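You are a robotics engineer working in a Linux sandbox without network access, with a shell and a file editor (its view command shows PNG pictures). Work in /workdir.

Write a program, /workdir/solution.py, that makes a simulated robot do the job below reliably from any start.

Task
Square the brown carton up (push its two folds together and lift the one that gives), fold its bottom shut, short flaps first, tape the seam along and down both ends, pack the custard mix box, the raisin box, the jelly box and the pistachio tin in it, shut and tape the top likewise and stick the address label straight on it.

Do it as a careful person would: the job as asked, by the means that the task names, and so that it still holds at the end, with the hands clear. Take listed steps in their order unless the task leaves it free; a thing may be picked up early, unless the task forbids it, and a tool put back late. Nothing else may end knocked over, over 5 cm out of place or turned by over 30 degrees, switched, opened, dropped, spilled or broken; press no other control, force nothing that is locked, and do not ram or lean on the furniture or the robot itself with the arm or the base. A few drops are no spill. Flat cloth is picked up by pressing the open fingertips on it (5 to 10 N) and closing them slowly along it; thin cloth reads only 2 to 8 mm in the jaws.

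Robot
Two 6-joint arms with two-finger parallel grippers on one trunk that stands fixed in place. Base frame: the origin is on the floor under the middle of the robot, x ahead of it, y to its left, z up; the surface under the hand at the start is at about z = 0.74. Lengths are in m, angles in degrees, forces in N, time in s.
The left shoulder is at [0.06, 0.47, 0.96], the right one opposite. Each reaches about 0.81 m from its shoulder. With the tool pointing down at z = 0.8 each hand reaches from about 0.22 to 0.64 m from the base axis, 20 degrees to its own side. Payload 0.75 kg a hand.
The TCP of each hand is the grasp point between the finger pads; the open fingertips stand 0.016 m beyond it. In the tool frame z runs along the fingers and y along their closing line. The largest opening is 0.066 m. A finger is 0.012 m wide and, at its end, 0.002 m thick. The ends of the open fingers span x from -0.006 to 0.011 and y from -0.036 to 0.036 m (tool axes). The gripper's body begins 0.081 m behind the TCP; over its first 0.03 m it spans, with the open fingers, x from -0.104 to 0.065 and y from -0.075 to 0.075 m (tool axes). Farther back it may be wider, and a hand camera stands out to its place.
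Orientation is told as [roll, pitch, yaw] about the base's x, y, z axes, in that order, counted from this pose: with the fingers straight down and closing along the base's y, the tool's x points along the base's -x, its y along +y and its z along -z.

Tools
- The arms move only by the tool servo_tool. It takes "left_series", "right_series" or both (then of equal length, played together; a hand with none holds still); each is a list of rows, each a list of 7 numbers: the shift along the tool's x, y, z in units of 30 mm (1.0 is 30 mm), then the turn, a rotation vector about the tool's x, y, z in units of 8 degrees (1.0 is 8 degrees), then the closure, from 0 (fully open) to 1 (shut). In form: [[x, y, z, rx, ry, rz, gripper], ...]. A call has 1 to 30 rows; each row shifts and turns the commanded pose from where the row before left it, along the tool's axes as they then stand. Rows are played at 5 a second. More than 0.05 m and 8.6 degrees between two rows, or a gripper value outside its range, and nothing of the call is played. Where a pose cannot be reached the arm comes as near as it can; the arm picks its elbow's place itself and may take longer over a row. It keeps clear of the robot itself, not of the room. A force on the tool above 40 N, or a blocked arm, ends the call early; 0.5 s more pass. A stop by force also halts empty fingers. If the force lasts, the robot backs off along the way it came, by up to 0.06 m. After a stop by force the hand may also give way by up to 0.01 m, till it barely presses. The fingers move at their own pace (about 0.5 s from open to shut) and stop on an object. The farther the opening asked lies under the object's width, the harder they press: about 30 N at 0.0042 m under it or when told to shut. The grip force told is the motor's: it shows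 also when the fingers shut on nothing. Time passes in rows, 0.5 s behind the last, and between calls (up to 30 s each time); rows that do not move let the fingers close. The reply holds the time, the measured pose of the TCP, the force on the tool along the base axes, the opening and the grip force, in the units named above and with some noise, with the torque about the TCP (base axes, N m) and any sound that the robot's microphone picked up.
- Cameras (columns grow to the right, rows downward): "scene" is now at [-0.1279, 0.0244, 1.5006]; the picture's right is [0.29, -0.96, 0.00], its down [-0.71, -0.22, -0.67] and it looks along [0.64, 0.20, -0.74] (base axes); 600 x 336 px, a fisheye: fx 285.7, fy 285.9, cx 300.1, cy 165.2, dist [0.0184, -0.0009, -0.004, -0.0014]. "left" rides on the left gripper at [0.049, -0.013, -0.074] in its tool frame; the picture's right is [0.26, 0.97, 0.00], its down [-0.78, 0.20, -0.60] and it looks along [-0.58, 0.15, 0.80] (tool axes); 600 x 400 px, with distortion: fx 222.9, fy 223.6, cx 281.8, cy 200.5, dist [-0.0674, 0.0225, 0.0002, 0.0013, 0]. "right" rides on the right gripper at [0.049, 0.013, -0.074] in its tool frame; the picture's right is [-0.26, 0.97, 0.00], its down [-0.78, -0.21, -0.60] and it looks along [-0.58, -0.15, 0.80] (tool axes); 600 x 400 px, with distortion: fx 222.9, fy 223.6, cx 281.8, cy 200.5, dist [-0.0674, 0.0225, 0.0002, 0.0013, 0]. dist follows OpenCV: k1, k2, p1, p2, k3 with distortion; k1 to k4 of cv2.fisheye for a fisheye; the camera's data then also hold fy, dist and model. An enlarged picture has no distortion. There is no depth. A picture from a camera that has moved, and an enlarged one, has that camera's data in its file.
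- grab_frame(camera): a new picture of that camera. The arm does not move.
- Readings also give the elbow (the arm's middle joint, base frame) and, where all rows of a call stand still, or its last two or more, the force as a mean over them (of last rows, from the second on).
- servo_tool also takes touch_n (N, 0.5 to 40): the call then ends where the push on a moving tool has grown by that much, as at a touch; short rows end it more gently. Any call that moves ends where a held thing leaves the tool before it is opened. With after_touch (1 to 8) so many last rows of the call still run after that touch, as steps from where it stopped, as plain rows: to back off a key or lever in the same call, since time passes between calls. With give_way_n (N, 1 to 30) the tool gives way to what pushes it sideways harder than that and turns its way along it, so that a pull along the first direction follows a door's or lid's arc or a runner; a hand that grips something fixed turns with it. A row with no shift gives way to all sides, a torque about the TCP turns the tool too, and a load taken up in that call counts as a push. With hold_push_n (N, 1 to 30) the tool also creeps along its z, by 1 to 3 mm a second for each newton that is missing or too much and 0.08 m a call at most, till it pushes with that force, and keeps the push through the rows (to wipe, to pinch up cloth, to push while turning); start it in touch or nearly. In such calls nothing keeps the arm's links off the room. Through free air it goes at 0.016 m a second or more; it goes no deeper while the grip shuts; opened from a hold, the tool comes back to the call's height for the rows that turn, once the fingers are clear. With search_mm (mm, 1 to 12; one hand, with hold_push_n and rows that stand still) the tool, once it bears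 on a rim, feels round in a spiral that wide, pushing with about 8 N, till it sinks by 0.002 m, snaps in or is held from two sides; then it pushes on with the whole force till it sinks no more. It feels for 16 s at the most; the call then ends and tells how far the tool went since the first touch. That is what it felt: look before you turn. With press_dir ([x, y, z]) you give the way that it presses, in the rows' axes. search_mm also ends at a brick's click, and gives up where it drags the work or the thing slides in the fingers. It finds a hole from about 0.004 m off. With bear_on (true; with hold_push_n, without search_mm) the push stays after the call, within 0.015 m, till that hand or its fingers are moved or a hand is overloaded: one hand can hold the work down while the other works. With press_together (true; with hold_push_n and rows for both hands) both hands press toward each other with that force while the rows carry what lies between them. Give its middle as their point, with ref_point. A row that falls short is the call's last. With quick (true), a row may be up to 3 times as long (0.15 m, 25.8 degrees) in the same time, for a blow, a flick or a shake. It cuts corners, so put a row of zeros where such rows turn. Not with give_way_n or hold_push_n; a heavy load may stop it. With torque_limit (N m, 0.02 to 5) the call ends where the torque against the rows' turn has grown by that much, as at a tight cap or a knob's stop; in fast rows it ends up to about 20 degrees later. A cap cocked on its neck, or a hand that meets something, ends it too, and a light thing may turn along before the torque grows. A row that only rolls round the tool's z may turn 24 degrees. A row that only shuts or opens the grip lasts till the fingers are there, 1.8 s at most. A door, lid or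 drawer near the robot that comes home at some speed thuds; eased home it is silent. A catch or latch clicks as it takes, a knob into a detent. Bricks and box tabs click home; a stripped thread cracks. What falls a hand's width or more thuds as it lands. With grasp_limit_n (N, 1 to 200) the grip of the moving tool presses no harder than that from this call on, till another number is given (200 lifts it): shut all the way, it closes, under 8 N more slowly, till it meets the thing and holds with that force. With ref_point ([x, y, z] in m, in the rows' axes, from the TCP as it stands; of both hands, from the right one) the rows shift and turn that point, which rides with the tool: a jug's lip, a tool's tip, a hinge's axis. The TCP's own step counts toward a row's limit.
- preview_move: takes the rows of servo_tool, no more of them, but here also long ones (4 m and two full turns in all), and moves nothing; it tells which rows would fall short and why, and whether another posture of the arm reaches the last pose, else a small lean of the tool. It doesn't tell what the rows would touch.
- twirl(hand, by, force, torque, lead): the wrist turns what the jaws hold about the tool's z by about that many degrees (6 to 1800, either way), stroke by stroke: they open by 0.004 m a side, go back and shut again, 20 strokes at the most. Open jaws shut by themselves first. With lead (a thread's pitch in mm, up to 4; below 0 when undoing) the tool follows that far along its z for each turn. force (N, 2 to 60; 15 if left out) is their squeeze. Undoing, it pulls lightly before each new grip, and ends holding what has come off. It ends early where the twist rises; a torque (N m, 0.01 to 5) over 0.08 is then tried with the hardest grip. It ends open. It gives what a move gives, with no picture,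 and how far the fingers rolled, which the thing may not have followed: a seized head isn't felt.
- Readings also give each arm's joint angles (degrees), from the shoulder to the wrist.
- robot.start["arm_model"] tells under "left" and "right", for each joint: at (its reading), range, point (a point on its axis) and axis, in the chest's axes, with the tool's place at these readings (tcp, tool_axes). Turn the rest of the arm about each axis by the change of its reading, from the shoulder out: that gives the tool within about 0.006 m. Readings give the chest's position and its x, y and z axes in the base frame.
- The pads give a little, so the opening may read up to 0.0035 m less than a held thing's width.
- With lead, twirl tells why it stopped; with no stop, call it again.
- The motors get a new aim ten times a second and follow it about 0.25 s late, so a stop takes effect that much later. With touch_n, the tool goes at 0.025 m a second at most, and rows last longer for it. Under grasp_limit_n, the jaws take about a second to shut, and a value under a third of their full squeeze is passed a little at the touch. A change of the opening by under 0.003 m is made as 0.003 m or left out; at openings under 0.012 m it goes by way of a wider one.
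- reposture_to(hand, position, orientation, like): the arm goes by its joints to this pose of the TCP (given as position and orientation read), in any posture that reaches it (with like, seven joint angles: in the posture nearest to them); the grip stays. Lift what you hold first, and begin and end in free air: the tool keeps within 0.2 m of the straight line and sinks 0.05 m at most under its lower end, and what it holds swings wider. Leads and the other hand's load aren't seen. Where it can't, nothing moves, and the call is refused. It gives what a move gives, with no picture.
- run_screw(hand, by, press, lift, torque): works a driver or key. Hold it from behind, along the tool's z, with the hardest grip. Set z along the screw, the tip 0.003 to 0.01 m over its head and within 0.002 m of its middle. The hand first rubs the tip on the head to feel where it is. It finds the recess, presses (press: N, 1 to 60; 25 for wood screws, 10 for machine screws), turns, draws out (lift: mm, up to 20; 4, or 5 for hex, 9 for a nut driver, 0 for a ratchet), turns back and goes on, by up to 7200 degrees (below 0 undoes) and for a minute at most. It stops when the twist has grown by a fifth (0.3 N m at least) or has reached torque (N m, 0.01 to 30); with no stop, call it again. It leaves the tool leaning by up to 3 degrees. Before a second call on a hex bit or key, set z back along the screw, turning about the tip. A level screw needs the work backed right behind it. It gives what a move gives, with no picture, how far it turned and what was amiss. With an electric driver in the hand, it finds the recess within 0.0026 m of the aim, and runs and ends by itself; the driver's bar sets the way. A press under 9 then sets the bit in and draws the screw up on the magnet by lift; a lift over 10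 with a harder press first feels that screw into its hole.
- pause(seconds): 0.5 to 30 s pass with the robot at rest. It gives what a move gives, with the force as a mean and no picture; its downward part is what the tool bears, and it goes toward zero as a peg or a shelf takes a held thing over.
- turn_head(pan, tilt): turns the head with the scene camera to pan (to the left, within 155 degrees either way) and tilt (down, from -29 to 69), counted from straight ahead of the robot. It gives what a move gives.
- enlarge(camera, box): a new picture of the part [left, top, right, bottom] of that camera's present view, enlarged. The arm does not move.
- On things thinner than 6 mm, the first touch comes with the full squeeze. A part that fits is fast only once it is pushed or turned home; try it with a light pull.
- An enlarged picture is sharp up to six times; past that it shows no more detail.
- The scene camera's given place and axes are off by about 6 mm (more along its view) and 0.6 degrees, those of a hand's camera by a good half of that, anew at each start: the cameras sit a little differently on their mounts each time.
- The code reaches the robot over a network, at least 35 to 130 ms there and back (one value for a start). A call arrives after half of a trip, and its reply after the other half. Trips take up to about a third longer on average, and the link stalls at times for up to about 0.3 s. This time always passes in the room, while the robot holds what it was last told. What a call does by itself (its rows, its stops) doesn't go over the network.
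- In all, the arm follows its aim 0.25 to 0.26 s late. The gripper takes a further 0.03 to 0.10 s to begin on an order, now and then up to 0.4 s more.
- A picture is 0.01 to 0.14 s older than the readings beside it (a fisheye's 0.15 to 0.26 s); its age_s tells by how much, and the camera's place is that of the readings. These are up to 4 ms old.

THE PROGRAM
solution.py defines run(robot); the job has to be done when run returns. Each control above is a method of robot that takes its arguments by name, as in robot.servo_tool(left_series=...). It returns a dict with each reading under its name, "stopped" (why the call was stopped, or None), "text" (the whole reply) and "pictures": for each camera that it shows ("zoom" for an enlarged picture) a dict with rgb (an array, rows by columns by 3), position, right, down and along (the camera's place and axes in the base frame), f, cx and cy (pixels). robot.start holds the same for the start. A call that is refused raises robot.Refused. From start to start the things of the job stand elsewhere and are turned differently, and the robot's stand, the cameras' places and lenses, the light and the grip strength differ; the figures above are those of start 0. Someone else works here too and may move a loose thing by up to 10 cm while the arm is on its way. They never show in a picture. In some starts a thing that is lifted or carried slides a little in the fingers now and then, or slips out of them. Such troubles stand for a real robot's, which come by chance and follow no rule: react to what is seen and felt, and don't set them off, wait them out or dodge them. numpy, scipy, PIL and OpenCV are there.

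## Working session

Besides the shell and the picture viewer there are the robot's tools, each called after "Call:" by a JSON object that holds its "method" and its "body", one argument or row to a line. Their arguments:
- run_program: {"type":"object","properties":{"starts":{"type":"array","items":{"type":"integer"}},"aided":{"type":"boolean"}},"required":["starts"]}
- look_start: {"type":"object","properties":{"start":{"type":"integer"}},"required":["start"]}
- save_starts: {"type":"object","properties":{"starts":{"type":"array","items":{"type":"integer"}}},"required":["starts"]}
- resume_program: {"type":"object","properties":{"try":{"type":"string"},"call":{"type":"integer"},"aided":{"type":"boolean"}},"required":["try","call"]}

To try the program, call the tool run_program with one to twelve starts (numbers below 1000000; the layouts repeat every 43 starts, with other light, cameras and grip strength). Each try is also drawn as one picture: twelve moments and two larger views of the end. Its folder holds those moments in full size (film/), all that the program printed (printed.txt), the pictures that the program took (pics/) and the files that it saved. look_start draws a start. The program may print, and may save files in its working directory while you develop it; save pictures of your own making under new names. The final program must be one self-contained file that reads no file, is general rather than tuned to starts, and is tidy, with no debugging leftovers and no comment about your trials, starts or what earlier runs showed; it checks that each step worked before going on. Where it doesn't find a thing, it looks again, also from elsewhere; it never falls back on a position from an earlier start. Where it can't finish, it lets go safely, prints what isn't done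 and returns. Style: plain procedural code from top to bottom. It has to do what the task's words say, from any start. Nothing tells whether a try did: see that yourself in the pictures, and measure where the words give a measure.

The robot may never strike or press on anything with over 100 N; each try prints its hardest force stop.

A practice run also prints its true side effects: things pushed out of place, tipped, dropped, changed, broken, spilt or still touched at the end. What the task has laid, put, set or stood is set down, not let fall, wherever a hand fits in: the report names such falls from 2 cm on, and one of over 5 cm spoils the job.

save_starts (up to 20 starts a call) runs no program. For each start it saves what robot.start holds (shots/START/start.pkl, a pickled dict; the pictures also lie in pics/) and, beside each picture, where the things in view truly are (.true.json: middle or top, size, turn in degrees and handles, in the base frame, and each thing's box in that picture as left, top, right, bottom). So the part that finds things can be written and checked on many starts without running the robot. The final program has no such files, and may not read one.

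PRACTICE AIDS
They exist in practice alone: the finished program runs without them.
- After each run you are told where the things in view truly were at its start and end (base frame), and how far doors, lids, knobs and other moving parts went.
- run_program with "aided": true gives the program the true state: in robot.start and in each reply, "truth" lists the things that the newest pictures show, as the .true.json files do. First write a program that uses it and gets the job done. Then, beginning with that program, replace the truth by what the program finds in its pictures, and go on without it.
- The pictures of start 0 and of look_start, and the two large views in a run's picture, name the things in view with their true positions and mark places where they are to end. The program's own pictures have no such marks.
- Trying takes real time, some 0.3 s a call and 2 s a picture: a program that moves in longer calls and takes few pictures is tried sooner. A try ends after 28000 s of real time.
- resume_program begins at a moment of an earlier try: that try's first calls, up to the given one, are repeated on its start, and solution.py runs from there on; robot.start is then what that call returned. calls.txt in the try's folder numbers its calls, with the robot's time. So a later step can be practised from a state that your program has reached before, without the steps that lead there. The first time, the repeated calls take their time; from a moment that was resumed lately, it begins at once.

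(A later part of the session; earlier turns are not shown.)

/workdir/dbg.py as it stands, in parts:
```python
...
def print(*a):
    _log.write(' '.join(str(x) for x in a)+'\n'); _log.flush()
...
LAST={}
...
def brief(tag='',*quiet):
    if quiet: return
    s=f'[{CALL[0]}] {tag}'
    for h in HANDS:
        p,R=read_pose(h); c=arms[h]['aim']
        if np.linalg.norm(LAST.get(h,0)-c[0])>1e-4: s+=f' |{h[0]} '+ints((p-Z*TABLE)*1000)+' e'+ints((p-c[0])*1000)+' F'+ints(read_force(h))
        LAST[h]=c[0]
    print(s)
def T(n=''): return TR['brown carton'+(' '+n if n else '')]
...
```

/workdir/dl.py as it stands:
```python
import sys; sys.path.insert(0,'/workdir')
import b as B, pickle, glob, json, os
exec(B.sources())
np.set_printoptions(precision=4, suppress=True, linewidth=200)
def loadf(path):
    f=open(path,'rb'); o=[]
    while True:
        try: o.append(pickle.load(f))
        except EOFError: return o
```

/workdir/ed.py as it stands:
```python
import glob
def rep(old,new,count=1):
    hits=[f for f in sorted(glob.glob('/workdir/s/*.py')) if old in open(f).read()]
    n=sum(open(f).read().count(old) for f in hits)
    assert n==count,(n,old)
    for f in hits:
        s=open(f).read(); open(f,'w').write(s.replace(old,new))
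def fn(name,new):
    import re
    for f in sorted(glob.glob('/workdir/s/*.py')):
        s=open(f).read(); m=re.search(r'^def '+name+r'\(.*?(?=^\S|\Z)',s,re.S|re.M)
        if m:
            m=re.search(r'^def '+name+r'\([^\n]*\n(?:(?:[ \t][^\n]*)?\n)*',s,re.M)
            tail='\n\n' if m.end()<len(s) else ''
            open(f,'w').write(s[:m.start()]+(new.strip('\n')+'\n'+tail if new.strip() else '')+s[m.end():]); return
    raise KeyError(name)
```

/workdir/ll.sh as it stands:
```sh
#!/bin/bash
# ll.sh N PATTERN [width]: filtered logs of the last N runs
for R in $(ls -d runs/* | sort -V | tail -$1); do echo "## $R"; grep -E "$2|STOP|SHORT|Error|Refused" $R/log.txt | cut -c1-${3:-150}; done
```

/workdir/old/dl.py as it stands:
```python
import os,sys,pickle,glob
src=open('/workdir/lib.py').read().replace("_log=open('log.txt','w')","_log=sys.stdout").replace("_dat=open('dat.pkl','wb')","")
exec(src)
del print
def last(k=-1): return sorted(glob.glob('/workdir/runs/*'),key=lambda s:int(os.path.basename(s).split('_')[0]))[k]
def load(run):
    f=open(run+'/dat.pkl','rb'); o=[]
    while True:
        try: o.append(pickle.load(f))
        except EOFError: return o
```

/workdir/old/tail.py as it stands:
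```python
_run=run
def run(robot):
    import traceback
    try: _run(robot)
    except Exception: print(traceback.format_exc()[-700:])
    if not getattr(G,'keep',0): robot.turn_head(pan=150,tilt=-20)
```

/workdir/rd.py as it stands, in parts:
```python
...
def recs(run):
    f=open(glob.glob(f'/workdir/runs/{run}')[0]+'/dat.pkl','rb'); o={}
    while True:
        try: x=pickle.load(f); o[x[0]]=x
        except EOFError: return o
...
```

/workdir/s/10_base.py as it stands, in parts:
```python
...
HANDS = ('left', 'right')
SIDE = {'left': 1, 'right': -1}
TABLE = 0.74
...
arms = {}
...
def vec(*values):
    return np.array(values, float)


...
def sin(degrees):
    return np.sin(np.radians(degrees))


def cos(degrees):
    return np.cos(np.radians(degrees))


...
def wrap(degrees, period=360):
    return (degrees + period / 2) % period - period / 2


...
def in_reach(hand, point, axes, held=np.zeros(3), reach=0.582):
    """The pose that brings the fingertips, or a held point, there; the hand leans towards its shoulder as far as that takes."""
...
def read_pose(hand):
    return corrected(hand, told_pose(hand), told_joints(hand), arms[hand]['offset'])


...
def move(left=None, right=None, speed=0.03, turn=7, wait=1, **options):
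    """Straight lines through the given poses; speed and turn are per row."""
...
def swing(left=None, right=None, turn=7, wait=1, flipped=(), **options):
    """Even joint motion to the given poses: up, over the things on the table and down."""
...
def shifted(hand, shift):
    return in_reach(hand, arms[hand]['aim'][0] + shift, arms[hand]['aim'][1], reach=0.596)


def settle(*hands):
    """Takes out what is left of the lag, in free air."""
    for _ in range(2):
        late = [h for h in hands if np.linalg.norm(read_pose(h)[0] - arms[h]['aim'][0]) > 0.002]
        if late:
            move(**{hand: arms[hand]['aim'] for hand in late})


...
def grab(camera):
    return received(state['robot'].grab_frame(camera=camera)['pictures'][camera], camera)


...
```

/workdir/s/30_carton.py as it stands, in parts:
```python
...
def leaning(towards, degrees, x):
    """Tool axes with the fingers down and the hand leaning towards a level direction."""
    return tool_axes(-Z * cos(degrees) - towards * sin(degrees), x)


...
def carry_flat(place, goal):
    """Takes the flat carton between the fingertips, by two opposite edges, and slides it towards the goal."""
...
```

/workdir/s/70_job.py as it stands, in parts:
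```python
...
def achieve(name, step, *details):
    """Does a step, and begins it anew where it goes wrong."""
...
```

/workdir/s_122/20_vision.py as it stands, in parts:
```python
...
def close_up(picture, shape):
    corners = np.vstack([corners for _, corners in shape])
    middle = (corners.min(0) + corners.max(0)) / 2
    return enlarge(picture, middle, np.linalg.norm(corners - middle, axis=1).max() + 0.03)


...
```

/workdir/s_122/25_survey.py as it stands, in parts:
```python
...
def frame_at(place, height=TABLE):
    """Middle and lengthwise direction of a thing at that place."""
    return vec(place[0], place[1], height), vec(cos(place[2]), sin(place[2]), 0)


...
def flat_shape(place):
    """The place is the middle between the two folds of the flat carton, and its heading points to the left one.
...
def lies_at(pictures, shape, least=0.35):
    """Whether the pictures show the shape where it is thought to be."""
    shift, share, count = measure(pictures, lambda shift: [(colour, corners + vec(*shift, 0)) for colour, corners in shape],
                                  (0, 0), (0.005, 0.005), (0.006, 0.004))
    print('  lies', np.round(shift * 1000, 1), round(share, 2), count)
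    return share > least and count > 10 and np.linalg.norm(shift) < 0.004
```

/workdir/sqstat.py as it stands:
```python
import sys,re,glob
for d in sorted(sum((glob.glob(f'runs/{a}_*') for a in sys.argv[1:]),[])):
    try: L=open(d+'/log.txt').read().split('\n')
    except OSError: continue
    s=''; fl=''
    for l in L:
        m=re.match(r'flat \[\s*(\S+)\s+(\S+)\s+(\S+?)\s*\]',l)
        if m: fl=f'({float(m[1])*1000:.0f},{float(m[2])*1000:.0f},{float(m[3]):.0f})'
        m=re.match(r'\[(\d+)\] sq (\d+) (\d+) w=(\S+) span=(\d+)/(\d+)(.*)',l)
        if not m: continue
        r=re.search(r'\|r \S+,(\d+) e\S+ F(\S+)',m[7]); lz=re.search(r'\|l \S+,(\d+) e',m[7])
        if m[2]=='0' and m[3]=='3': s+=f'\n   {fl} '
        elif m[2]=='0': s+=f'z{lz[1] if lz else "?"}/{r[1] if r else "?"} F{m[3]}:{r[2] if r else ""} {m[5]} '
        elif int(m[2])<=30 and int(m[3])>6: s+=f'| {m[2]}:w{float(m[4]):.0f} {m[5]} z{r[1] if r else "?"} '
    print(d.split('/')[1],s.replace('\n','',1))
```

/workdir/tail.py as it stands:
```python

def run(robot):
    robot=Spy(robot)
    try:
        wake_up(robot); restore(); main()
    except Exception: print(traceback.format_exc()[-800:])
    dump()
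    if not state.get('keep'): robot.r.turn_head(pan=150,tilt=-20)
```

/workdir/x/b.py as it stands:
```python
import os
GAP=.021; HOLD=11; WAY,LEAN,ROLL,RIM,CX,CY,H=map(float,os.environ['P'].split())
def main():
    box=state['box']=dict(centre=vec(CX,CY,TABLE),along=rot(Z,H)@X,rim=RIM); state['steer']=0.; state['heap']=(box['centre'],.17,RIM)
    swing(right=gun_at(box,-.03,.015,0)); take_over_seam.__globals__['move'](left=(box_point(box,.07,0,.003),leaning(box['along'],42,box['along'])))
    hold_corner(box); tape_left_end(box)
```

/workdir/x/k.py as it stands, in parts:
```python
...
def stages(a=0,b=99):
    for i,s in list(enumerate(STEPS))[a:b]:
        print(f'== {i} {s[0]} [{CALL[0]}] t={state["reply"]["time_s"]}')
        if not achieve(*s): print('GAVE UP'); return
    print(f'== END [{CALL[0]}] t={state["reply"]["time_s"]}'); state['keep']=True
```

```bash
cd /workdir; python3 sqstat.py 128 | cut -c1-200; ./ll.sh 12 'TROUBLE|GAVE|END|SHORT|Error|^flat' 150
```

```text
128_start100    (386,-110,81) z?/17 F14:-5,-19,4 350 z?/17 F20:-5,-23,1 350 | 9:w13 349 z45 | 20:w24 346 z71 | 30:w34 341 z96 
128_start119    (398,-187,98) z4/16 F14:5,-16,-4 351 z4/17 F20:5,-23,-5 350 | 9:w2 351 z42 | 20:w2 352 z68 | 30:w2 353 z92 
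   (398,-187,98) z4/18 F14:6,-16,-3 350 z4/20 F22:8,-26,-3 350 | 9:w13 349 z45 | 20:w23 345 z72 | 30:w34 340 z96 
128_start120    (372,-231,84) z1/15 F14:-2,-15,0 350 z1/16 F20:-4,-23,1 349 | 9:w12 349 z43 | 20:w23 346 z69 | 30:w33 340 z94 
128_start162    (396,-187,99) z4/17 F14:4,-15,-1 350 z4/18 F20:8,-22,-4 350 | 9:w12 349 z43 | 20:w23 346 z69 | 30:w33 340 z94 
128_start163    (351,-231,84) z1/17 F14:-1,-15,0 351 z1/17 F20:1,-23,0 350 | 9:w12 350 z44 | 20:w24 346 z72 | 30:w34 341 z95 
128_start33    (396,-188,100) z4/18 F14:6,-16,-3 350 z4/18 F20:7,-22,-2 350 | 9:w12 349 z43 | 20:w23 345 z72 | 30:w34 340 z96 
128_start34    (350,-229,84) z1/16 F14:-2,-16,3 351 z1/16 F20:-3,-22,1 350 | 9:w12 349 z43 | 20:w23 346 z70 | 30:w34 341 z94 
128_start39    (412,-170,96) z1/15 F14:4,-19,4 352 z1/15 F20:3,-23,0 352 | 9:w2 353 z41 | 20:w2 354 z68 | 30:w33 344 z94 
128_start76    (396,-188,100) z3/18 F14:4,-14,-1 351 z3/18 F20:7,-21,-3 351 | 9:w12 351 z43 | 20:w23 347 z70 | 30:w34 342 z95 
128_start77    (354,-231,83) z0/16 F14:-1,-15,0 350 z0/17 F20:1,-22,-2 350 | 9:w13 349 z46 | 20:w24 345 z71 | 30:w34 340 z96 
128_start88    (362,-221,85) z0/17 F14:0,-14,0 351 z0/17 F20:-1,-25,6 351 | 9:w13 350 z45 | 20:w24 346 z72 | 30:w34 341 z96 
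128_start91    (392,-189,93) z2/15 F14:3,-15,1 351 z2/15 F20:2,-21,3 351 | 9:w2 352 z41 | 20:w2 353 z66 | 30:w2 355 z92 
   (392,-189,93) z1/16 F14:3,-16,2 351 z1/16 F22:0,-25,2 351 | 9:w12 350 z43 | 20:w23 347 z70 | 30:w32 342 z93 
## runs/128_start33
flat [  0.5017  -0.1741 117.5605] 0.01265799832143999 goal [  0.39  -0.19 101.  ] 0.017706927748421863
flat [  0.3958  -0.188  100.4506] 0.01881229588250155 goal [  0.39  -0.19 101.  ] 0.017706927748421863
== END [105] t=208.1
## runs/128_start34
flat [  0.4135  -0.2462 154.9677] 0.023922771075869487 goal [ 0.36 -0.23 81.  ] 0.017352805712366304
STOP 68 stopped in row 4 (left hand): the force on the tool passed its limit at 40 N (the readings are from after the 
TROUBLE [68] square the carton up: a move was stopped in row 4 (left hand): the force on the tool passed its limit at 40 N (the readings are from afte
flat [  0.3516  -0.2852 118.4176] -0.029949805613767925 goal [ 0.36 -0.23 81.  ] 0.017352805712366304
flat [ 0.3498 -0.2293 83.6045] 0.01029635575137866 goal [ 0.36 -0.23 81.  ] 0.017352805712366304
== END [132] t=249.2
## runs/128_start39
flat [ 0.3956 -0.2238 81.5318] -0.020212834762101367 goal [ 0.41 -0.17 97.  ] -0.002752398668853507
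flat [ 0.4124 -0.1705 96.3152] -0.007673591161363718 goal [ 0.41 -0.17 97.  ] -0.002752398668853507
== END [102] t=186.4
## runs/128_start76
flat [  0.5022  -0.1738 117.6245] 0.012370392589210688 goal [  0.39  -0.19 101.  ] 0.017038221995748837
STOP 65 stopped in row 3 (left hand): the force on the tool passed its limit at 40 N (the readings are from after the 
TROUBLE [65] square the carton up: a move was stopped in row 3 (left hand): the force on the tool passed its limit at 40 N (the readings are from afte
flat [  0.5059  -0.1818 117.2561] 0.011042265020030695 goal [  0.39  -0.19 101.  ] 0.017038221995748837
flat [ 0.3955 -0.1875 99.5916] 0.016832319291154176 goal [  0.39  -0.19 101.  ] 0.017038221995748837
== END [128] t=242.0
## runs/128_start77
flat [  0.413   -0.2463 155.0346] 0.02387074816132273 goal [ 0.36 -0.23 81.  ] 0.016912394720347834
STOP 67 stopped in row 3 (left hand): the force on the tool passed its limit at 40 N (the readings are from after the 
TROUBLE [67] square the carton up: a move was stopped in row 3 (left hand): the force on the tool passed its limit at 40 N (the readings are from afte
flat [  0.3561  -0.2845 120.7795] -0.028247826545229292 goal [ 0.36 -0.23 81.  ] 0.016912394720347834
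flat [ 0.3538 -0.2313 83.4529] 0.011428885320278165 goal [ 0.36 -0.23 81.  ] 0.016912394720347834
== END [130] t=239.2
## runs/128_start88
flat [ 0.4228 -0.3929 82.6666] -0.09783620208385957 goal [ 0.36 -0.22 85.  ] 0.007450525565798727
flat [ 0.4324 -0.2957 82.9868] -0.04444107973846667 goal [ 0.36 -0.22 85.  ] 0.007450525565798727
STOP 93 stopped in row 3 (left hand): the force on the tool passed its limit at 40 N (the readings are from after the 
TROUBLE [93] square the carton up: a move was stopped in row 3 (left hand): the force on the tool passed its limit at 40 N (the readings are from afte
flat [ 0.4292 -0.3079 85.2449] -0.0412538436997022 goal [ 0.36 -0.22 85.  ] 0.007450525565798727
flat [ 0.4413 -0.213  81.6665] -0.029891789903268438 goal [ 0.36 -0.22 85.  ] 0.007450525565798727
flat [ 0.3618 -0.2211 85.1919] 0.00578314862271434 goal [ 0.36 -0.22 85.  ] 0.007450525565798727
== END [166] t=282.4
## runs/128_start91
flat [  0.4302  -0.2111 105.8823] -0.0069447739709564416 goal [ 0.39 -0.19 93.  ] 0.01949999882240766
flat [ 0.3917 -0.1892 93.2479] 0.01865288721372821 goal [ 0.39 -0.19 93.  ] 0.01949999882240766
== END [110] t=205.2
## runs/128_start100
flat [  0.4159   0.0029 187.0379] 0.05126802475757297 goal [ 0.39 -0.11 81.  ] 0.01863216631095338
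flat [  0.3889  -0.1113 133.1539] 0.03959312054151601 goal [ 0.39 -0.11 81.  ] 0.01863216631095338
flat [  0.3531  -0.0809 131.577 ] 0.024094193236714967 goal [ 0.39 -0.11 81.  ] 0.01863216631095338
flat [ 0.3859 -0.1097 81.4618] 0.019953894963750426 goal [ 0.39 -0.11 81.  ] 0.01863216631095338
== END [138] t=249.8
## runs/128_start119
flat [  0.5022  -0.1729 117.7379] 0.013210134404519791 goal [  0.39  -0.19 101.  ] 0.016850710383472856
flat [ 0.3983 -0.187  98.1077] 0.00999168062125716 goal [  0.39  -0.19 101.  ] 0.016850710383472856
== END [112] t=216.1
## runs/128_start120
flat [  0.4139  -0.2479 154.9134] 0.022292866140158574 goal [ 0.37 -0.23 85.  ] 0.015729753108491895
STOP 67 stopped in row 7 (left hand): the force on the tool passed its limit at 40 N (the readings are from after the 
TROUBLE [67] square the carton up: a move was stopped in row 7 (left hand): the force on the tool passed its limit at 40 N (the readings are from afte
flat [  0.3636  -0.2567 103.7529] -0.022841642720037865 goal [ 0.37 -0.23 85.  ] 0.015729753108491895
flat [ 0.372  -0.2309 84.3783] 0.014619591516660979 goal [ 0.37 -0.23 85.  ] 0.015729753108491895
== END [130] t=244.5
## runs/128_start162
flat [  0.5011  -0.1746 117.5914] 0.012736589648531527 goal [  0.39  -0.19 101.  ] 0.017806105977494602
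flat [ 0.3956 -0.1869 99.4083] 0.016714460746460137 goal [  0.39  -0.19 101.  ] 0.017806105977494602
== END [102] t=198.5
## runs/128_start163
flat [  0.4133  -0.2458 155.031 ] 0.024241770363325976 goal [ 0.36 -0.23 81.  ] 0.01798815036059298
STOP 66 stopped in row 4 (left hand): the force on the tool passed its limit at 40 N (the readings are from after the 
TROUBLE [66] square the carton up: a move was stopped in row 4 (left hand): the force on the tool passed its limit at 40 N (the readings are from afte
flat [  0.3471  -0.281  116.6422] -0.029586388479265494 goal [ 0.36 -0.23 81.  ] 0.01798815036059298
STOP 91 stopped in row 5 (left hand): the force on the tool passed its limit at 52 N (the readings are from after the 
TROUBLE [91] square the carton up: a move was stopped in row 5 (left hand): the force on the tool passed its limit at 52 N (the readings are from afte
flat [  0.3166  -0.2963 108.4146] -0.029697660668975907 goal [ 0.36 -0.23 81.  ] 0.01798815036059298
flat [ 0.3513 -0.2312 84.0354] 0.012924238817493994 goal [ 0.36 -0.23 81.  ] 0.01798815036059298
== END [154] t=277.0
```

```bash
cd /workdir && for s in 34 120 163 76 88 100 33; do echo "## $s"; grep 'carry\|STOP' runs/128_start$s/log.txt | cut -c1-150; done; cat rd.py
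```

```text
## 34
[64] carry 0.0 [0.475, -0.287, 0.751] -24.0 |l 287,-88,1 e-3,1,-1 F-10,13,6 |r 614,-245,2 e0,-5,-3 F15,-1,-3
[65] carry 0.2 [0.458, -0.3, 0.754] -36.0 |l 315,-64,0 e-8,-5,-2 F-9,10,3 |r 599,-289,5 e1,-1,0 F2,-6,0
[66] carry 0.4 [0.427, -0.318, 0.751] -46.0 |l 326,-60,0 e-36,-19,-2 F-13,8,8 |r 567,-332,2 e-2,2,-3 F12,-4,-3
[67] carry 0.6 [0.397, -0.337, 0.753] -58.0 |l 354,-62,0 e-49,-25,-2 F-14,12,15 |r 531,-381,4 e2,-8,-1 F12,-9,-3
STOP 68 stopped in row 4 (left hand): the force on the tool passed its limit at 40 N (the readings are from after the 
TROUBLE [68] square the carton up: a move was stopped in row 4 (left hand): the force on the tool passed its limit at 40 N (the readings are from afte
[91] carry 0.0 [0.382, -0.354, 0.751] -62.0 |l 298,-107,1 e-1,0,-1 F-6,14,6 |r 471,-427,5 e-1,0,0 F6,-7,-4
[92] carry 0.3 [0.366, -0.349, 0.752] -70.0 |l 321,-90,1 e-21,-9,-1 F-4,5,-2 |r 442,-435,6 e0,-4,1 F6,-6,-3
[93] carry 0.7 [0.357, -0.33, 0.752] -85.0 |l 378,-67,2 e-7,-3,0 F1,4,2 |r 408,-431,7 e1,-3,2 F5,-8,-4
[94] carry 1.0 [0.341, -0.31, 0.752] -96.0 |l 427,-57,3 e1,-1,1 F-5,14,5 |r 371,-419,7 e2,-3,2 F2,-8,-3
## 120
[63] carry 0.0 [0.475, -0.286, 0.751] -25.0 |l 286,-89,1 e-4,2,-1 F-13,17,9 |r 612,-249,3 e-2,-7,-2 F8,-5,-2
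[64] carry 0.2 [0.461, -0.297, 0.754] -36.0 |l 312,-67,1 e-11,-5,-1 F-7,2,-1 |r 601,-287,7 e0,0,2 F7,-4,-3
[65] carry 0.4 [0.439, -0.306, 0.751] -52.0 |l 361,-42,1 e0,2,-1 F-2,3,0 |r 575,-334,2 e-1,-4,-3 F12,-5,-3
[66] carry 0.6 [0.412, -0.318, 0.752] -63.0 |l 386,-44,1 e-14,-7,-1 F-12,17,7 |r 539,-373,3 e-1,-6,-2 F10,-8,-4
STOP 67 stopped in row 7 (left hand): the force on the tool passed its limit at 40 N (the readings are from after the 
TROUBLE [67] square the carton up: a move was stopped in row 7 (left hand): the force on the tool passed its limit at 40 N (the readings are from afte
[90] carry 0.0 [0.381, -0.332, 0.752] -76.0 |l 317,-82,2 e-3,-2,0 F-7,18,3 |r 407,-435,6 e0,-2,1 F6,-8,-4
[91] carry 0.5 [0.372, -0.324, 0.752] -85.0 |l 346,-66,2 e-7,-4,0 F1,2,-1 |r 382,-429,6 e1,-4,1 F4,-8,-3
[92] carry 1.0 [0.365, -0.31, 0.752] -95.0 |l 385,-51,2 e-1,-2,0 F2,9,2 |r 355,-415,6 e1,-3,1 F3,-7,-4
## 163
[62] carry 0.0 [0.472, -0.286, 0.751] -24.0 |l 283,-88,1 e-6,1,-1 F-12,15,8 |r 610,-245,3 e-4,-5,-2 F14,-2,-3
[63] carry 0.2 [0.455, -0.3, 0.755] -36.0 |l 313,-64,1 e-10,-5,-1 F-7,3,4 |r 596,-289,9 e-2,-1,4 F-1,-7,0
[64] carry 0.4 [0.426, -0.319, 0.752] -46.0 |l 324,-61,0 e-38,-20,-2 F-13,6,8 |r 565,-332,4 e-4,1,-1 F11,-4,-2
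[65] carry 0.6 [0.396, -0.336, 0.754] -59.0 |l 355,-61,1 e-47,-23,-1 F-18,17,12 |r 528,-381,7 e-1,-8,2 F12,-9,-3
STOP 66 stopped in row 4 (left hand): the force on the tool passed its limit at 40 N (the readings are from after the 
TROUBLE [66] square the carton up: a move was stopped in row 4 (left hand): the force on the tool passed its limit at 40 N (the readings are from afte
[88] carry 0.0 [0.378, -0.35, 0.751] -62.0 |l 298,-101,1 e-1,1,-1 F-8,19,7 |r 463,-426,4 e0,1,-1 F6,-4,-3
[89] carry 0.3 [0.362, -0.352, 0.752] -68.0 |l 306,-95,1 e-35,-17,-1 F-9,12,5 |r 439,-436,7 e5,-6,2 F7,-7,-2
[90] carry 0.7 [0.346, -0.355, 0.754] -74.0 |l 321,-92,1 e-63,-29,-1 F-19,23,17 |r 413,-448,10 e10,-21,5 F8,-19,-4
STOP 91 stopped in row 5 (left hand): the force on the tool passed its limit at 52 N (the readings are from after the 
TROUBLE [91] square the carton up: a move was stopped in row 5 (left hand): the force on the tool passed its limit at 52 N (the readings are from afte
[114] carry 0.0 [0.339, -0.371, 0.751] -71.0 |l 300,-112,5 e1,-2,3 F-3,10,2 |r 416,-457,6 e2,-1,1 F8,-8,-2
[115] carry 0.5 [0.342, -0.344, 0.752] -83.0 |l 362,-80,4 e-4,-2,2 F-5,16,2 |r 398,-443,7 e3,-2,2 F6,-7,-3
[116] carry 1.0 [0.344, -0.311, 0.752] -96.0 |l 428,-57,3 e-2,-1,1 F2,5,4 |r 377,-420,6 e4,-3,1 F2,-8,-4
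## 76
STOP 65 stopped in row 3 (left hand): the force on the tool passed its limit at 40 N (the readings are from after the 
TROUBLE [65] square the carton up: a move was stopped in row 3 (left hand): the force on the tool passed its limit at 40 N (the readings are from afte
[88] carry 0.0 [0.536, -0.251, 0.751] -63.0 |l 422,-17,3 e-1,3,1 F-14,20,14 |r 590,-342,8 e1,1,3 F9,-6,-2
[89] carry 0.5 [0.473, -0.259, 0.751] -74.0 |l 400,-9,4 e12,5,2 F2,2,2 |r 509,-359,8 e2,-1,3 F8,-4,-4
[90] carry 1.0 [0.406, -0.268, 0.753] -81.0 |l 366,-10,3 e11,2,1 F-1,8,5 |r 428,-371,11 e3,-2,6 F7,-6,-4
## 88
STOP 93 stopped in row 3 (left hand): the force on the tool passed its limit at 40 N (the readings are from after the 
TROUBLE [93] square the carton up: a move was stopped in row 3 (left hand): the force on the tool passed its limit at 40 N (the readings are from afte
[127] carry 0.0 [0.426, -0.285, 0.751] -98.0 |l 469,-32,3 e1,1,1 F-10,22,12 |r 414,-393,6 e-1,0,1 F-5,-10,5
[128] carry 1.0 [0.352, -0.294, 0.751] -95.0 |l 381,-38,1 e5,1,-1 F-1,11,-1 |r 345,-401,6 e1,0,1 F2,-6,-3
## 100
[63] carry 0.0 [0.494, 0.007, 0.751] 7.0 |l 401,132,6 e1,-2,1 F-6,11,2 |r 433,-126,8 e1,2,3 F-2,-8,2
[64] carry 0.2 [0.491, -0.039, 0.751] -7.0 |l 427,105,6 e2,-1,1 F-3,9,2 |r 397,-155,8 e3,2,3 F5,0,-3
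[65] carry 0.5 [0.479, -0.084, 0.751] -21.0 |l 451,70,5 e2,0,0 F-3,11,2 |r 360,-175,8 e3,2,3 F3,-2,-4
[66] carry 0.8 [0.464, -0.125, 0.751] -33.0 |l 474,28,6 e4,1,1 F0,10,3 |r 326,-188,8 e4,3,3 F0,-1,-3
[67] carry 1.0 [0.446, -0.167, 0.751] -47.0 |l 492,-20,8 e4,1,3 F-1,10,6 |r 296,-195,9 e4,3,4 F-1,0,-4
[80] carry 0.0 [0.438, -0.169, 0.751] -47.0 |l 299,54,2 e0,0,0 F-9,14,7 |r 547,-213,2 e-1,-1,-3 F12,-2,-3
[81] carry 0.2 [0.412, -0.156, 0.751] -49.0 |l 342,62,6 e3,-8,4 F-5,4,1 |r 507,-220,2 e-14,25,-3 F6,4,-3
[96] carry 0.0 [0.402, -0.141, 0.751] -48.0 |l 299,111,2 e-2,-1,0 F-8,10,4 |r 537,-151,10 e-1,5,5 F-2,-10,1
[97] carry 0.2 [0.398, -0.16, 0.751] -60.0 |l 349,109,2 e-4,-3,0 F-8,11,6 |r 527,-199,10 e1,3,5 F10,-2,0
[98] carry 0.5 [0.392, -0.174, 0.751] -73.0 |l 405,99,1 e-2,-2,-1 F-7,13,5 |r 508,-241,10 e1,1,5 F5,-4,-2
[99] carry 0.8 [0.385, -0.181, 0.751] -86.0 |l 457,82,1 e-1,1,-1 F-7,14,5 |r 482,-273,10 e1,3,5 F6,-5,0
[100] carry 1.0 [0.379, -0.187, 0.751] -99.0 |l 509,54,1 e3,1,-1 F-1,11,4 |r 451,-298,10 e2,3,5 F2,-5,0
## 33
[65] carry 0.0 [0.534, -0.245, 0.751] -63.0 |l 417,-13,3 e-1,0,1 F-12,19,9 |r 586,-339,4 e0,-4,-1 F11,-5,-1
[66] carry 0.5 [0.472, -0.255, 0.751] -72.0 |l 391,-7,3 e5,3,1 F0,4,0 |r 508,-356,4 e2,-2,-1 F8,-4,-4
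[67] carry 1.0 [0.408, -0.267, 0.752] -80.0 |l 362,-11,4 e6,1,2 F-4,12,3 |r 429,-371,6 e4,-3,1 F6,-5,-3
import sys,pickle,glob,numpy as np
from dl import *
def recs(run):
    f=open(glob.glob(f'/workdir/runs/{run}')[0]+'/dat.pkl','rb'); o={}
    while True:
        try: x=pickle.load(f); o[x[0]]=x
        except EOFError: return o
if __name__=='__main__':
    R=recs(sys.argv[1])
    for c in range(int(sys.argv[2]),int(sys.argv[3])+1):
        _,A,r,T,K=R[c]; arms.update(A); state['reply']=r; s=f'{c} t={r["time_s"]:.0f}'
        for h in (sys.argv[4:] or HANDS):
            p=read_pose(h)[0]; f=lambda v:','.join(str(int(round(x))) for x in v)
            s+=f' |{h[0]} {f((p-Z*TABLE)*1000)} e{f((p-A[h]["aim"][0])*1000)} F{f(np.array(state["reply"][h+"_force"]))} q{f(told_joints(h))} g{read_gap(h)*1000:.0f}'
        print(s,r.get('heard',''),(r.get('stopped') or '')[:40])
```

```bash
cd /workdir && cat > mv.py <<'E'
import sys,numpy as np
from rd import recs
R=recs(sys.argv[1]); last={}
for c in sorted(R):
    for n,t in R[c][3].items():
        if any(x in n for x in sys.argv[2:]) and 'centre' in t:
            p=np.array(t['centre'])
            if n not in last or np.linalg.norm(p-last[n])>0.004: print(c,n,p); last[n]=p
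E
python3 mv.py 128_start88 custard raisin board; python3 rd.py 128_start88 88 96 left; grep -n 'lies\|^flat\|shove\|STOP' runs/128_start88/log.txt | cut -c1-100 | tail -14
```

```text
0 custard mix box [ 0.329 -0.092  0.771]
0 raisin box [ 0.436 -0.116  0.765]
0 goods board [ 0.397 -0.048  0.745]
56 custard mix box [ 0.368 -0.055  0.771]
60 custard mix box [0.402 0.09  0.771]
60 raisin box [0.469 0.032 0.765]
60 goods board [0.435 0.112 0.745]
126 raisin box [0.472 0.038 0.765]
88 t=156 |l 459,-100,28 e3,4,1 F-4,6,3 q54,60,54,2,31,46 g0  
89 t=157 |l 456,-104,27 e0,-1,0 F-4,5,2 q55,60,54,2,31,47 g0  
90 t=157 |l 456,-104,27 e0,-1,0 F-4,5,2 q55,60,54,2,31,47 g0  
91 t=157 |l 456,-104,27 e0,-1,0 F-4,5,2 q55,60,54,2,31,47 g0  
92 t=159 |l 455,-102,4 e-1,1,2 F-3,8,12 q55,62,55,2,27,47 g0  
93 t=160 |l 454,-107,5 e0,0,0 F0,0,0 q55,62,55,2,26,48 g0  stopped in row 3 (left hand): the force 
94 t=161 |l 454,-107,5 e0,0,0 F3,-4,1 q55,62,55,2,26,47 g0  
95 t=162 |l 454,-107,5 e0,0,0 F2,-4,0 q55,62,55,2,26,47 g0  
96 t=164 |l 454,-107,5 e0,0,0 F2,-2,0 q55,62,55,2,26,47 g0  
10:  lies [0.2 0.1] 0.94 32
11:  lies [0.1 0.3] 0.97 60
12:  lies [0.1 0.2] 0.92 58
13:  lies [ 0. -0.] 0.64 258
14:  lies [0.3 0.2] 0.66 111
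26:flat [ 0.4228 -0.3929 82.6666] -0.09783620208385957 goal [ 0.36 -0.22 85.  ] 0.007450525565798727
29:flat [ 0.4324 -0.2957 82.9868] -0.04444107973846667 goal [ 0.36 -0.22 85.  ] 0.007450525565798727
30:  lies [0.4 2.9] 0.71 167
31:STOP 93 stopped in row 3 (left hand): the force on the tool passed its limit at 40 N (the reading
35:flat [ 0.4292 -0.3079 85.2449] -0.0412538436997022 goal [ 0.36 -0.22 85.  ] 0.007450525565798727
38:flat [ 0.4413 -0.213  81.6665] -0.029891789903268438 goal [ 0.36 -0.22 85.  ] 0.00745052556579872
39:  lies [0.6 3.2] 0.83 184
44:flat [ 0.3618 -0.2211 85.1919] 0.00578314862271434 goal [ 0.36 -0.22 85.  ] 0.007450525565798727
45:  lies [0.2 1.4] 0.73 131
```

```bash
cd /workdir && cat > /tmp/e.py <<'E'
from ed import *
fn('carry_flat','''def carry_flat(place, goal):
    """Takes the flat carton between the fingertips, by two opposite edges, and slides it towards the goal."""
    turn = wrap(goal[2] - place[2])
    for lead in (np.clip(turn / 2, -40, 40), 0):
        quarters = np.round((90 - lead - place[2]) / 90)
        first, half = wrap(place[2] + 90 * quarters), 0.13 if quarters % 2 else 0.18
        aside = max(0.3 - place[0] + half * abs(cos(first)), 0) / sin(first)    # Keeps the hands off the robot's platform.
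        if aside < 0.13:
            break
    aside, half = min(aside, 0.09), half - 0.002 * (aside > 0.055)
    turn = np.clip(first + turn, 42, 138) - first
    shift = np.append(goal[:2] - place[:2], turn)
    at_thin_fold = {0: 'left', 2: 'right'}.get(quarters % 4)

    def hands(share, out=0.0, up=0.0, force=0.0):
        middle, across = frame_at(vec(*place[:2], first) + shift * share, TABLE + up)
        ahead, poses = np.cross(across, Z), {'push': {}}
        for hand in HANDS:
            tips, axes = in_reach(hand, middle + ahead * aside + across * SIDE[hand] * (half + 0.002 + out),
                                  leaning(Y, 15 * (hand == 'left'), -ahead))
            poses[hand] = tips + Z * ((0.002 if hand == at_thin_fold else 0.005) + 0.008 * abs(axes[2, 0])), axes
            poses['push'][hand] = -across * SIDE[hand] * force - Z * 2.5 * (hand == at_thin_fold and up == 0)
        return poses

    arms['left']['grip'] = arms['right']['grip'] = 1.0
    swing(**hands(0, 0.012, 0.12))
    move(**hands(0, 0.012, 0.025), speed=0.02)
    settle(*HANDS)
    if lies_at([close_up(grab('scene'), flat_shape(place))], flat_shape(place)):
        move(**hands(0, 0.012), speed=0.008, free=False)
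        move(**hands(0, force=6), speed=0.004, free=False)
        brief('carry hold')
        for share in np.linspace(0, 1, 3 + int(abs(turn) / 15)):
            move(**hands(share, up=0.001, force=6), speed=0.008, turn=3, free=False)
            LAST.clear(); brief(f'carry {share:.1f} {T("back wall")["centre"]} {T("inside")["yaw"]}')
            if (np.linalg.norm(read_pose('left')[0] - read_pose('right')[0]) < 2 * half - 0.008
                    or np.linalg.norm(read_pose('left')[0] - arms['left']['aim'][0]) > 0.03):
                break
        move(**hands(share, 0.012, 0.001), speed=0.006, free=False)
    move(shifted('left', Z * 0.14), shifted('right', Z * 0.14), speed=0.02)
''')
E
PYTHONPATH=.:$PYTHONPATH python3 /tmp/e.py && cat > x/lr.py <<'E'
def main():
    stages(0,2); achieve('lay',lay_ready); print('== END',CALL[0])
E
./b.py k,lr
```

```text
(no output)
```

Call:
{"method": "run_program", "body": {
  "starts": [34,77,120,163,76,88,100,143,21,23,27,18],
  "aided": true
}}

```text
start 34: the program ran to its end; ended at 156 s after 77 calls; force stops 0; side effects: none; picture: runs/129_start34/film.png
truly, at the start (base frame, m): custard mix box middle [0.401, 0.209, 0.771], turned 118.0 degrees; brown carton inside top [0.327, -0.263, 0.818], turned -25.0 degrees; raisin box middle [0.299, 0.167, 0.765], turned 118.0 degrees; jelly box middle [0.35, 0.059, 0.764], turned -158.0 degrees; pistachio tin middle [0.454, 0.096, 0.771], turned 115.0 degrees; address label middle [0.591, 0.081, 0.815], turned -114.0 degrees; goods board middle [0.37, 0.134, 0.745], turned 115.0 degrees; brown carton left wall middle [0.32, -0.208, 0.748], turned to 2.0 degrees (shut 90.0, open 0.0); brown carton left top flap middle [0.357, -0.129, 0.748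], turned to 0.0 degrees (shut 90.0, open 0.0); brown carton left bottom flap middle [0.283, -0.287, 0.748], turned to 0.0 degrees (shut 90.0, open 0.0); brown carton front top flap middle [0.386, -0.138, 0.742], turned to 0.0 degrees (shut 90.0, open 0.0); brown carton front bottom flap middle [0.309, -0.303, 0.742], turned to 0.0 degrees (shut 90.0, open 0.0); label feeder middle [0.614, 0.07, 0.777], turned -114.0 degrees; brown carton back wall middle [0.483, -0.284, 0.751], turned to 178.0 degrees (shut 90.0, open 0.0); brown carton back top flap middle [0.522, -0.201, 0.751], turned to 0.0 degrees (shut 90.0, open 0.0); brown carton back bottom flap middle [0.445, -0.367, 0.751], turned to 0.0 degrees (shut 90.0, open 0.0)
truly, at the end (base frame, m): brown carton middle [0.357, -0.161, 0.742], turned -96.0 degrees; custard mix box middle [0.401, 0.209, 0.771], turned 118.0 degrees; brown carton inside top [0.31, -0.156, 0.818], turned -96.0 degrees; raisin box middle [0.299, 0.167, 0.765], turned 118.0 degrees; jelly box middle [0.35, 0.059, 0.764], turned -158.0 degrees; pistachio tin middle [0.454, 0.096, 0.771], turned 115.0 degrees; address label middle [0.591, 0.081, 0.815], turned -114.0 degrees; red tape gun middle [0.459, -0.549, 0.769], turned 18.0 degrees; brown carton right wall middle [0.338, -0.34, 0.744], turned to 2.0 degrees (shut 90.0, open 0.0); brown carton right bottom flap middle [0.251, -0.331, 0.745], turned to 0.4 degrees (shut 90.0, open 0.0); brown carton right top flap middle [0.425, -0.35, 0.744], turned to -0.1 degrees (shut 90.0, open 0.0); brown carton back wall middle [0.341, -0.31, 0.751], turned to 178.0 degrees (shut 90.0, open 0.0); brown carton back bottom flap middle [0.25, -0.3, 0.751], turned to 0.0 degrees (shut 90.0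, open 0.0); brown carton back top flap middle [0.432, -0.32, 0.751], turned to -0.2 degrees (shut 90.0, open 0.0)
truly, parts that move: brown carton left wall turns from 90 (shut) to 0 (open) degrees: 2 at the start, 2 to 2 on the way, 2 at the end; brown carton left top flap turns from 90 (shut) to 0 (open) degrees: 0 at the start, -2.1 to 0.4 on the way, -1.3 at the end; brown carton left bottom flap turns from 90 (shut) to 0 (open) degrees: 0 at the start, 0 to 0 on the way, -0 at the end; brown carton front top flap turns from 90 (shut) to 0 (open) degrees: 0 at the start, -0.6 to 0 on the way, 0 at the end; brown carton front bottom flap turns from 90 (shut) to 0 (open) degrees: 0 at the start, 0 to 0 on the way, 0 at the end; brown carton back wall turns from 90 (shut) to 0 (open) degrees: 178 at the start, 178 to 178 on the way, 178 at the end; brown carton back top flap turns from 90 (shut) to 0 (open) degrees: 0 at the start, -0.2 to 0.5 on the way, -0.2 at the end; brown carton back bottom flap turns from 90 (shut) to 0 (open) degrees: 0 at the start, 0 to 0 on the way, 0 at the end

start 77: the program ran to its end; ended at 150 s after 76 calls; force stops 0; side effects: none; picture: runs/129_start77/film.png
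truly, at the start (base frame, m): custard mix box middle [0.401, 0.209, 0.771], turned 118.0 degrees; brown carton inside top [0.327, -0.263, 0.818], turned -25.0 degrees; raisin box middle [0.299, 0.167, 0.765], turned 118.0 degrees; jelly box middle [0.35, 0.059, 0.764], turned -158.0 degrees; pistachio tin middle [0.454, 0.096, 0.771], turned 115.0 degrees; address label middle [0.591, 0.081, 0.815], turned -114.0 degrees; brown carton back wall middle [0.483, -0.284, 0.751], turned to 178.0 degrees (shut 90.0, open 0.0); goods board middle [0.37, 0.134, 0.745], turned 115.0 degrees; brown carton back bottom flap middle [0.445, -0.367, 0.751], turned to 0.0 degrees (shut 90.0, open 0.0); brown carton left wall middle [0.32, -0.208, 0.748], turned to 2.0 degrees (shut 90.0, open 0.0); brown carton front bottom flap middle [0.309, -0.303, 0.742], turned to 0.0 degrees (shut 90.0, open 0.0); brown carton left bottom flap middle [0.283, -0.287, 0.748], turned to 0.0 degrees (shut 90.0, open 0.0); brown carton back top flap middle [0.522, -0.201, 0.751], turned to 0.0 degrees (shut 90.0, open 0.0); brown carton front top flap middle [0.386, -0.138, 0.742], turned to 0.0 degrees (shut 90.0, open 0.0); brown carton left top flap middle [0.357, -0.129, 0.748], turned to 0.0 degrees (shut 90.0, open 0.0); label feeder middle [0.614, 0.07, 0.777], turned -114.0 degrees
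truly, at the end (base frame, m): brown carton middle [0.358, -0.158, 0.742], turned -97.0 degrees; custard mix box middle [0.401, 0.209, 0.771], turned 118.0 degrees; brown carton inside top [0.311, -0.153, 0.818], turned -97.0 degrees; raisin box middle [0.299, 0.167, 0.765], turned 118.0 degrees; jelly box middle [0.35, 0.059, 0.764], turned -158.0 degrees; pistachio tin middle [0.454, 0.096, 0.771], turned 115.0 degrees; address label middle [0.591, 0.081, 0.815], turned -114.0 degrees; red tape gun middle [0.459, -0.549, 0.769], turned 18.0 degrees; brown carton right wall middle [0.337, -0.337, 0.744], turned to 2.0 degrees (shut 90.0, open 0.0); brown carton right top flap middle [0.424, -0.347, 0.744], turned to -0.0 degrees (shut 90.0, open 0.0); brown carton back wall middle [0.341, -0.307, 0.751], turned to 178.0 degrees (shut 90.0, open 0.0); brown carton back top flap middle [0.432, -0.318, 0.751], turned to -0.1 degrees (shut 90.0, open 0.0); brown carton back bottom flap middle [0.25, -0.297, 0.751], turned to -0.0 degrees (shut 90.0, open 0.0)
truly, parts that move: brown carton back wall turns from 90 (shut) to 0 (open) degrees: 178 at the start, 178 to 178 on the way, 178 at the end; brown carton back bottom flap turns from 90 (shut) to 0 (open) degrees: 0 at the start, 0 to 0 on the way, -0 at the end; brown carton left wall turns from 90 (shut) to 0 (open) degrees: 2 at the start, 2 to 2 on the way, 2 at the end; brown carton front bottom flap turns from 90 (shut) to 0 (open) degrees: 0 at the start, 0 to 0 on the way, 0 at the end; brown carton left bottom flap turns from 90 (shut) to 0 (open) degrees: 0 at the start, -0.1 to 0 on the way, -0.1 at the end; brown carton back top flap turns from 90 (shut) to 0 (open) degrees: 0 at the start, -0.1 to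 0.4 on the way, -0.1 at the end; brown carton front top flap turns from 90 (shut) to 0 (open) degrees: 0 at the start, 0 to 0.1 on the way, 0.1 at the end; brown carton left top flap turns from 90 (shut) to 0 (open) degrees: 0 at the start, -1.8 to 0.1 on the way, -1 at the end

start 120: the program ran to its end; ended at 156 s after 78 calls; force stops 0; side effects: none; picture: runs/129_start120/film.png
truly, at the start (base frame, m): custard mix box middle [0.401, 0.21, 0.771], turned 118.0 degrees; brown carton inside top [0.328, -0.263, 0.818], turned -25.0 degrees; raisin box middle [0.299, 0.168, 0.765], turned 118.0 degrees; jelly box middle [0.35, 0.059, 0.764], turned -158.0 degrees; pistachio tin middle [0.453, 0.096, 0.771], turned 115.0 degrees; address label middle [0.591, 0.081, 0.815], turned -114.0 degrees; goods board middle [0.37, 0.134, 0.745], turned 115.0 degrees; brown carton left wall middle [0.32, -0.208, 0.748], turned to 2.0 degrees (shut 90.0, open 0.0); brown carton left bottom flap middle [0.283, -0.287, 0.748], turned to 0.0 degrees (shut 90.0, open 0.0); brown carton front bottom flap middle [0.309, -0.303, 0.742], turned to 0.0 degrees (shut 90.0, open 0.0); brown carton left top flap middle [0.357, -0.128, 0.748], turned to 0.0 degrees (shut 90.0, open 0.0); brown carton front top flap middle [0.386, -0.138, 0.742], turned to 0.0 degrees (shut 90.0, open 0.0); brown carton back wall middle [0.483, -0.284, 0.751], turned to 178.0 degrees (shut 90.0, open 0.0); brown carton back bottom flap middle [0.445, -0.366, 0.751], turned to 0.0 degrees (shut 90.0, open 0.0); brown carton back top flap middle [0.522, -0.201, 0.751], turned to 0.0 degrees (shut 90.0, open 0.0); label feeder middle [0.614, 0.07, 0.777], turned -114.0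 degrees
truly, at the end (base frame, m): brown carton middle [0.363, -0.159, 0.742], turned -93.0 degrees; custard mix box middle [0.401, 0.21, 0.771], turned 118.0 degrees; brown carton inside top [0.316, -0.157, 0.818], turned -93.0 degrees; raisin box middle [0.299, 0.168, 0.765], turned 118.0 degrees; jelly box middle [0.35, 0.059, 0.764], turned -158.0 degrees; pistachio tin middle [0.453, 0.096, 0.771], turned 115.0 degrees; address label middle [0.591, 0.081, 0.815], turned -114.0 degrees; red tape gun middle [0.459, -0.548, 0.769], turned 18.0 degrees; brown carton right wall middle [0.354, -0.339, 0.744], turned to 2.0 degrees (shut 90.0, open 0.0); brown carton right bottom flap middle [0.266, -0.334, 0.745], turned to 0.4 degrees (shut 90.0, open 0.0); brown carton right top flap middle [0.441, -0.343, 0.744], turned to -0.0 degrees (shut 90.0, open 0.0); brown carton back wall middle [0.355, -0.309, 0.751], turned to 178.0 degrees (shut 90.0, open 0.0); brown carton back bottom flap middle [0.264, -0.304, 0.751], turned to 0.0 degrees (shut 90.0, open 0.0); brown carton back top flap middle [0.446, -0.313, 0.751], turned to -0.1 degrees (shut 90.0, open 0.0)
truly, parts that move: brown carton left wall turns from 90 (shut) to 0 (open) degrees: 2 at the start, 2 to 2 on the way, 2 at the end; brown carton left bottom flap turns from 90 (shut) to 0 (open) degrees: 0 at the start, -0.1 to 0 on the way, -0.1 at the end; brown carton front bottom flap turns from 90 (shut) to 0 (open) degrees: 0 at the start, 0 to 0 on the way, 0 at the end; brown carton left top flap turns from 90 (shut) to 0 (open) degrees: 0 at the start, -0.9 to 0.4 on the way, -0.7 at the end; brown carton front top flap turns from 90 (shut) to 0 (open) degrees: 0 at the start, 0 to 0.1 on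 the way, 0.1 at the end; brown carton back wall turns from 90 (shut) to 0 (open) degrees: 178 at the start, 178 to 178 on the way, 178 at the end; brown carton back bottom flap turns from 90 (shut) to 0 (open) degrees: 0 at the start, 0 to 0 on the way, 0 at the end; brown carton back top flap turns from 90 (shut) to 0 (open) degrees: 0 at the start, -0.1 to 0.3 on the way, -0.1 at the end

start 163: the program ran to its end; ended at 152 s after 77 calls; force stops 0; side effects: none; picture: runs/129_start163/film.png
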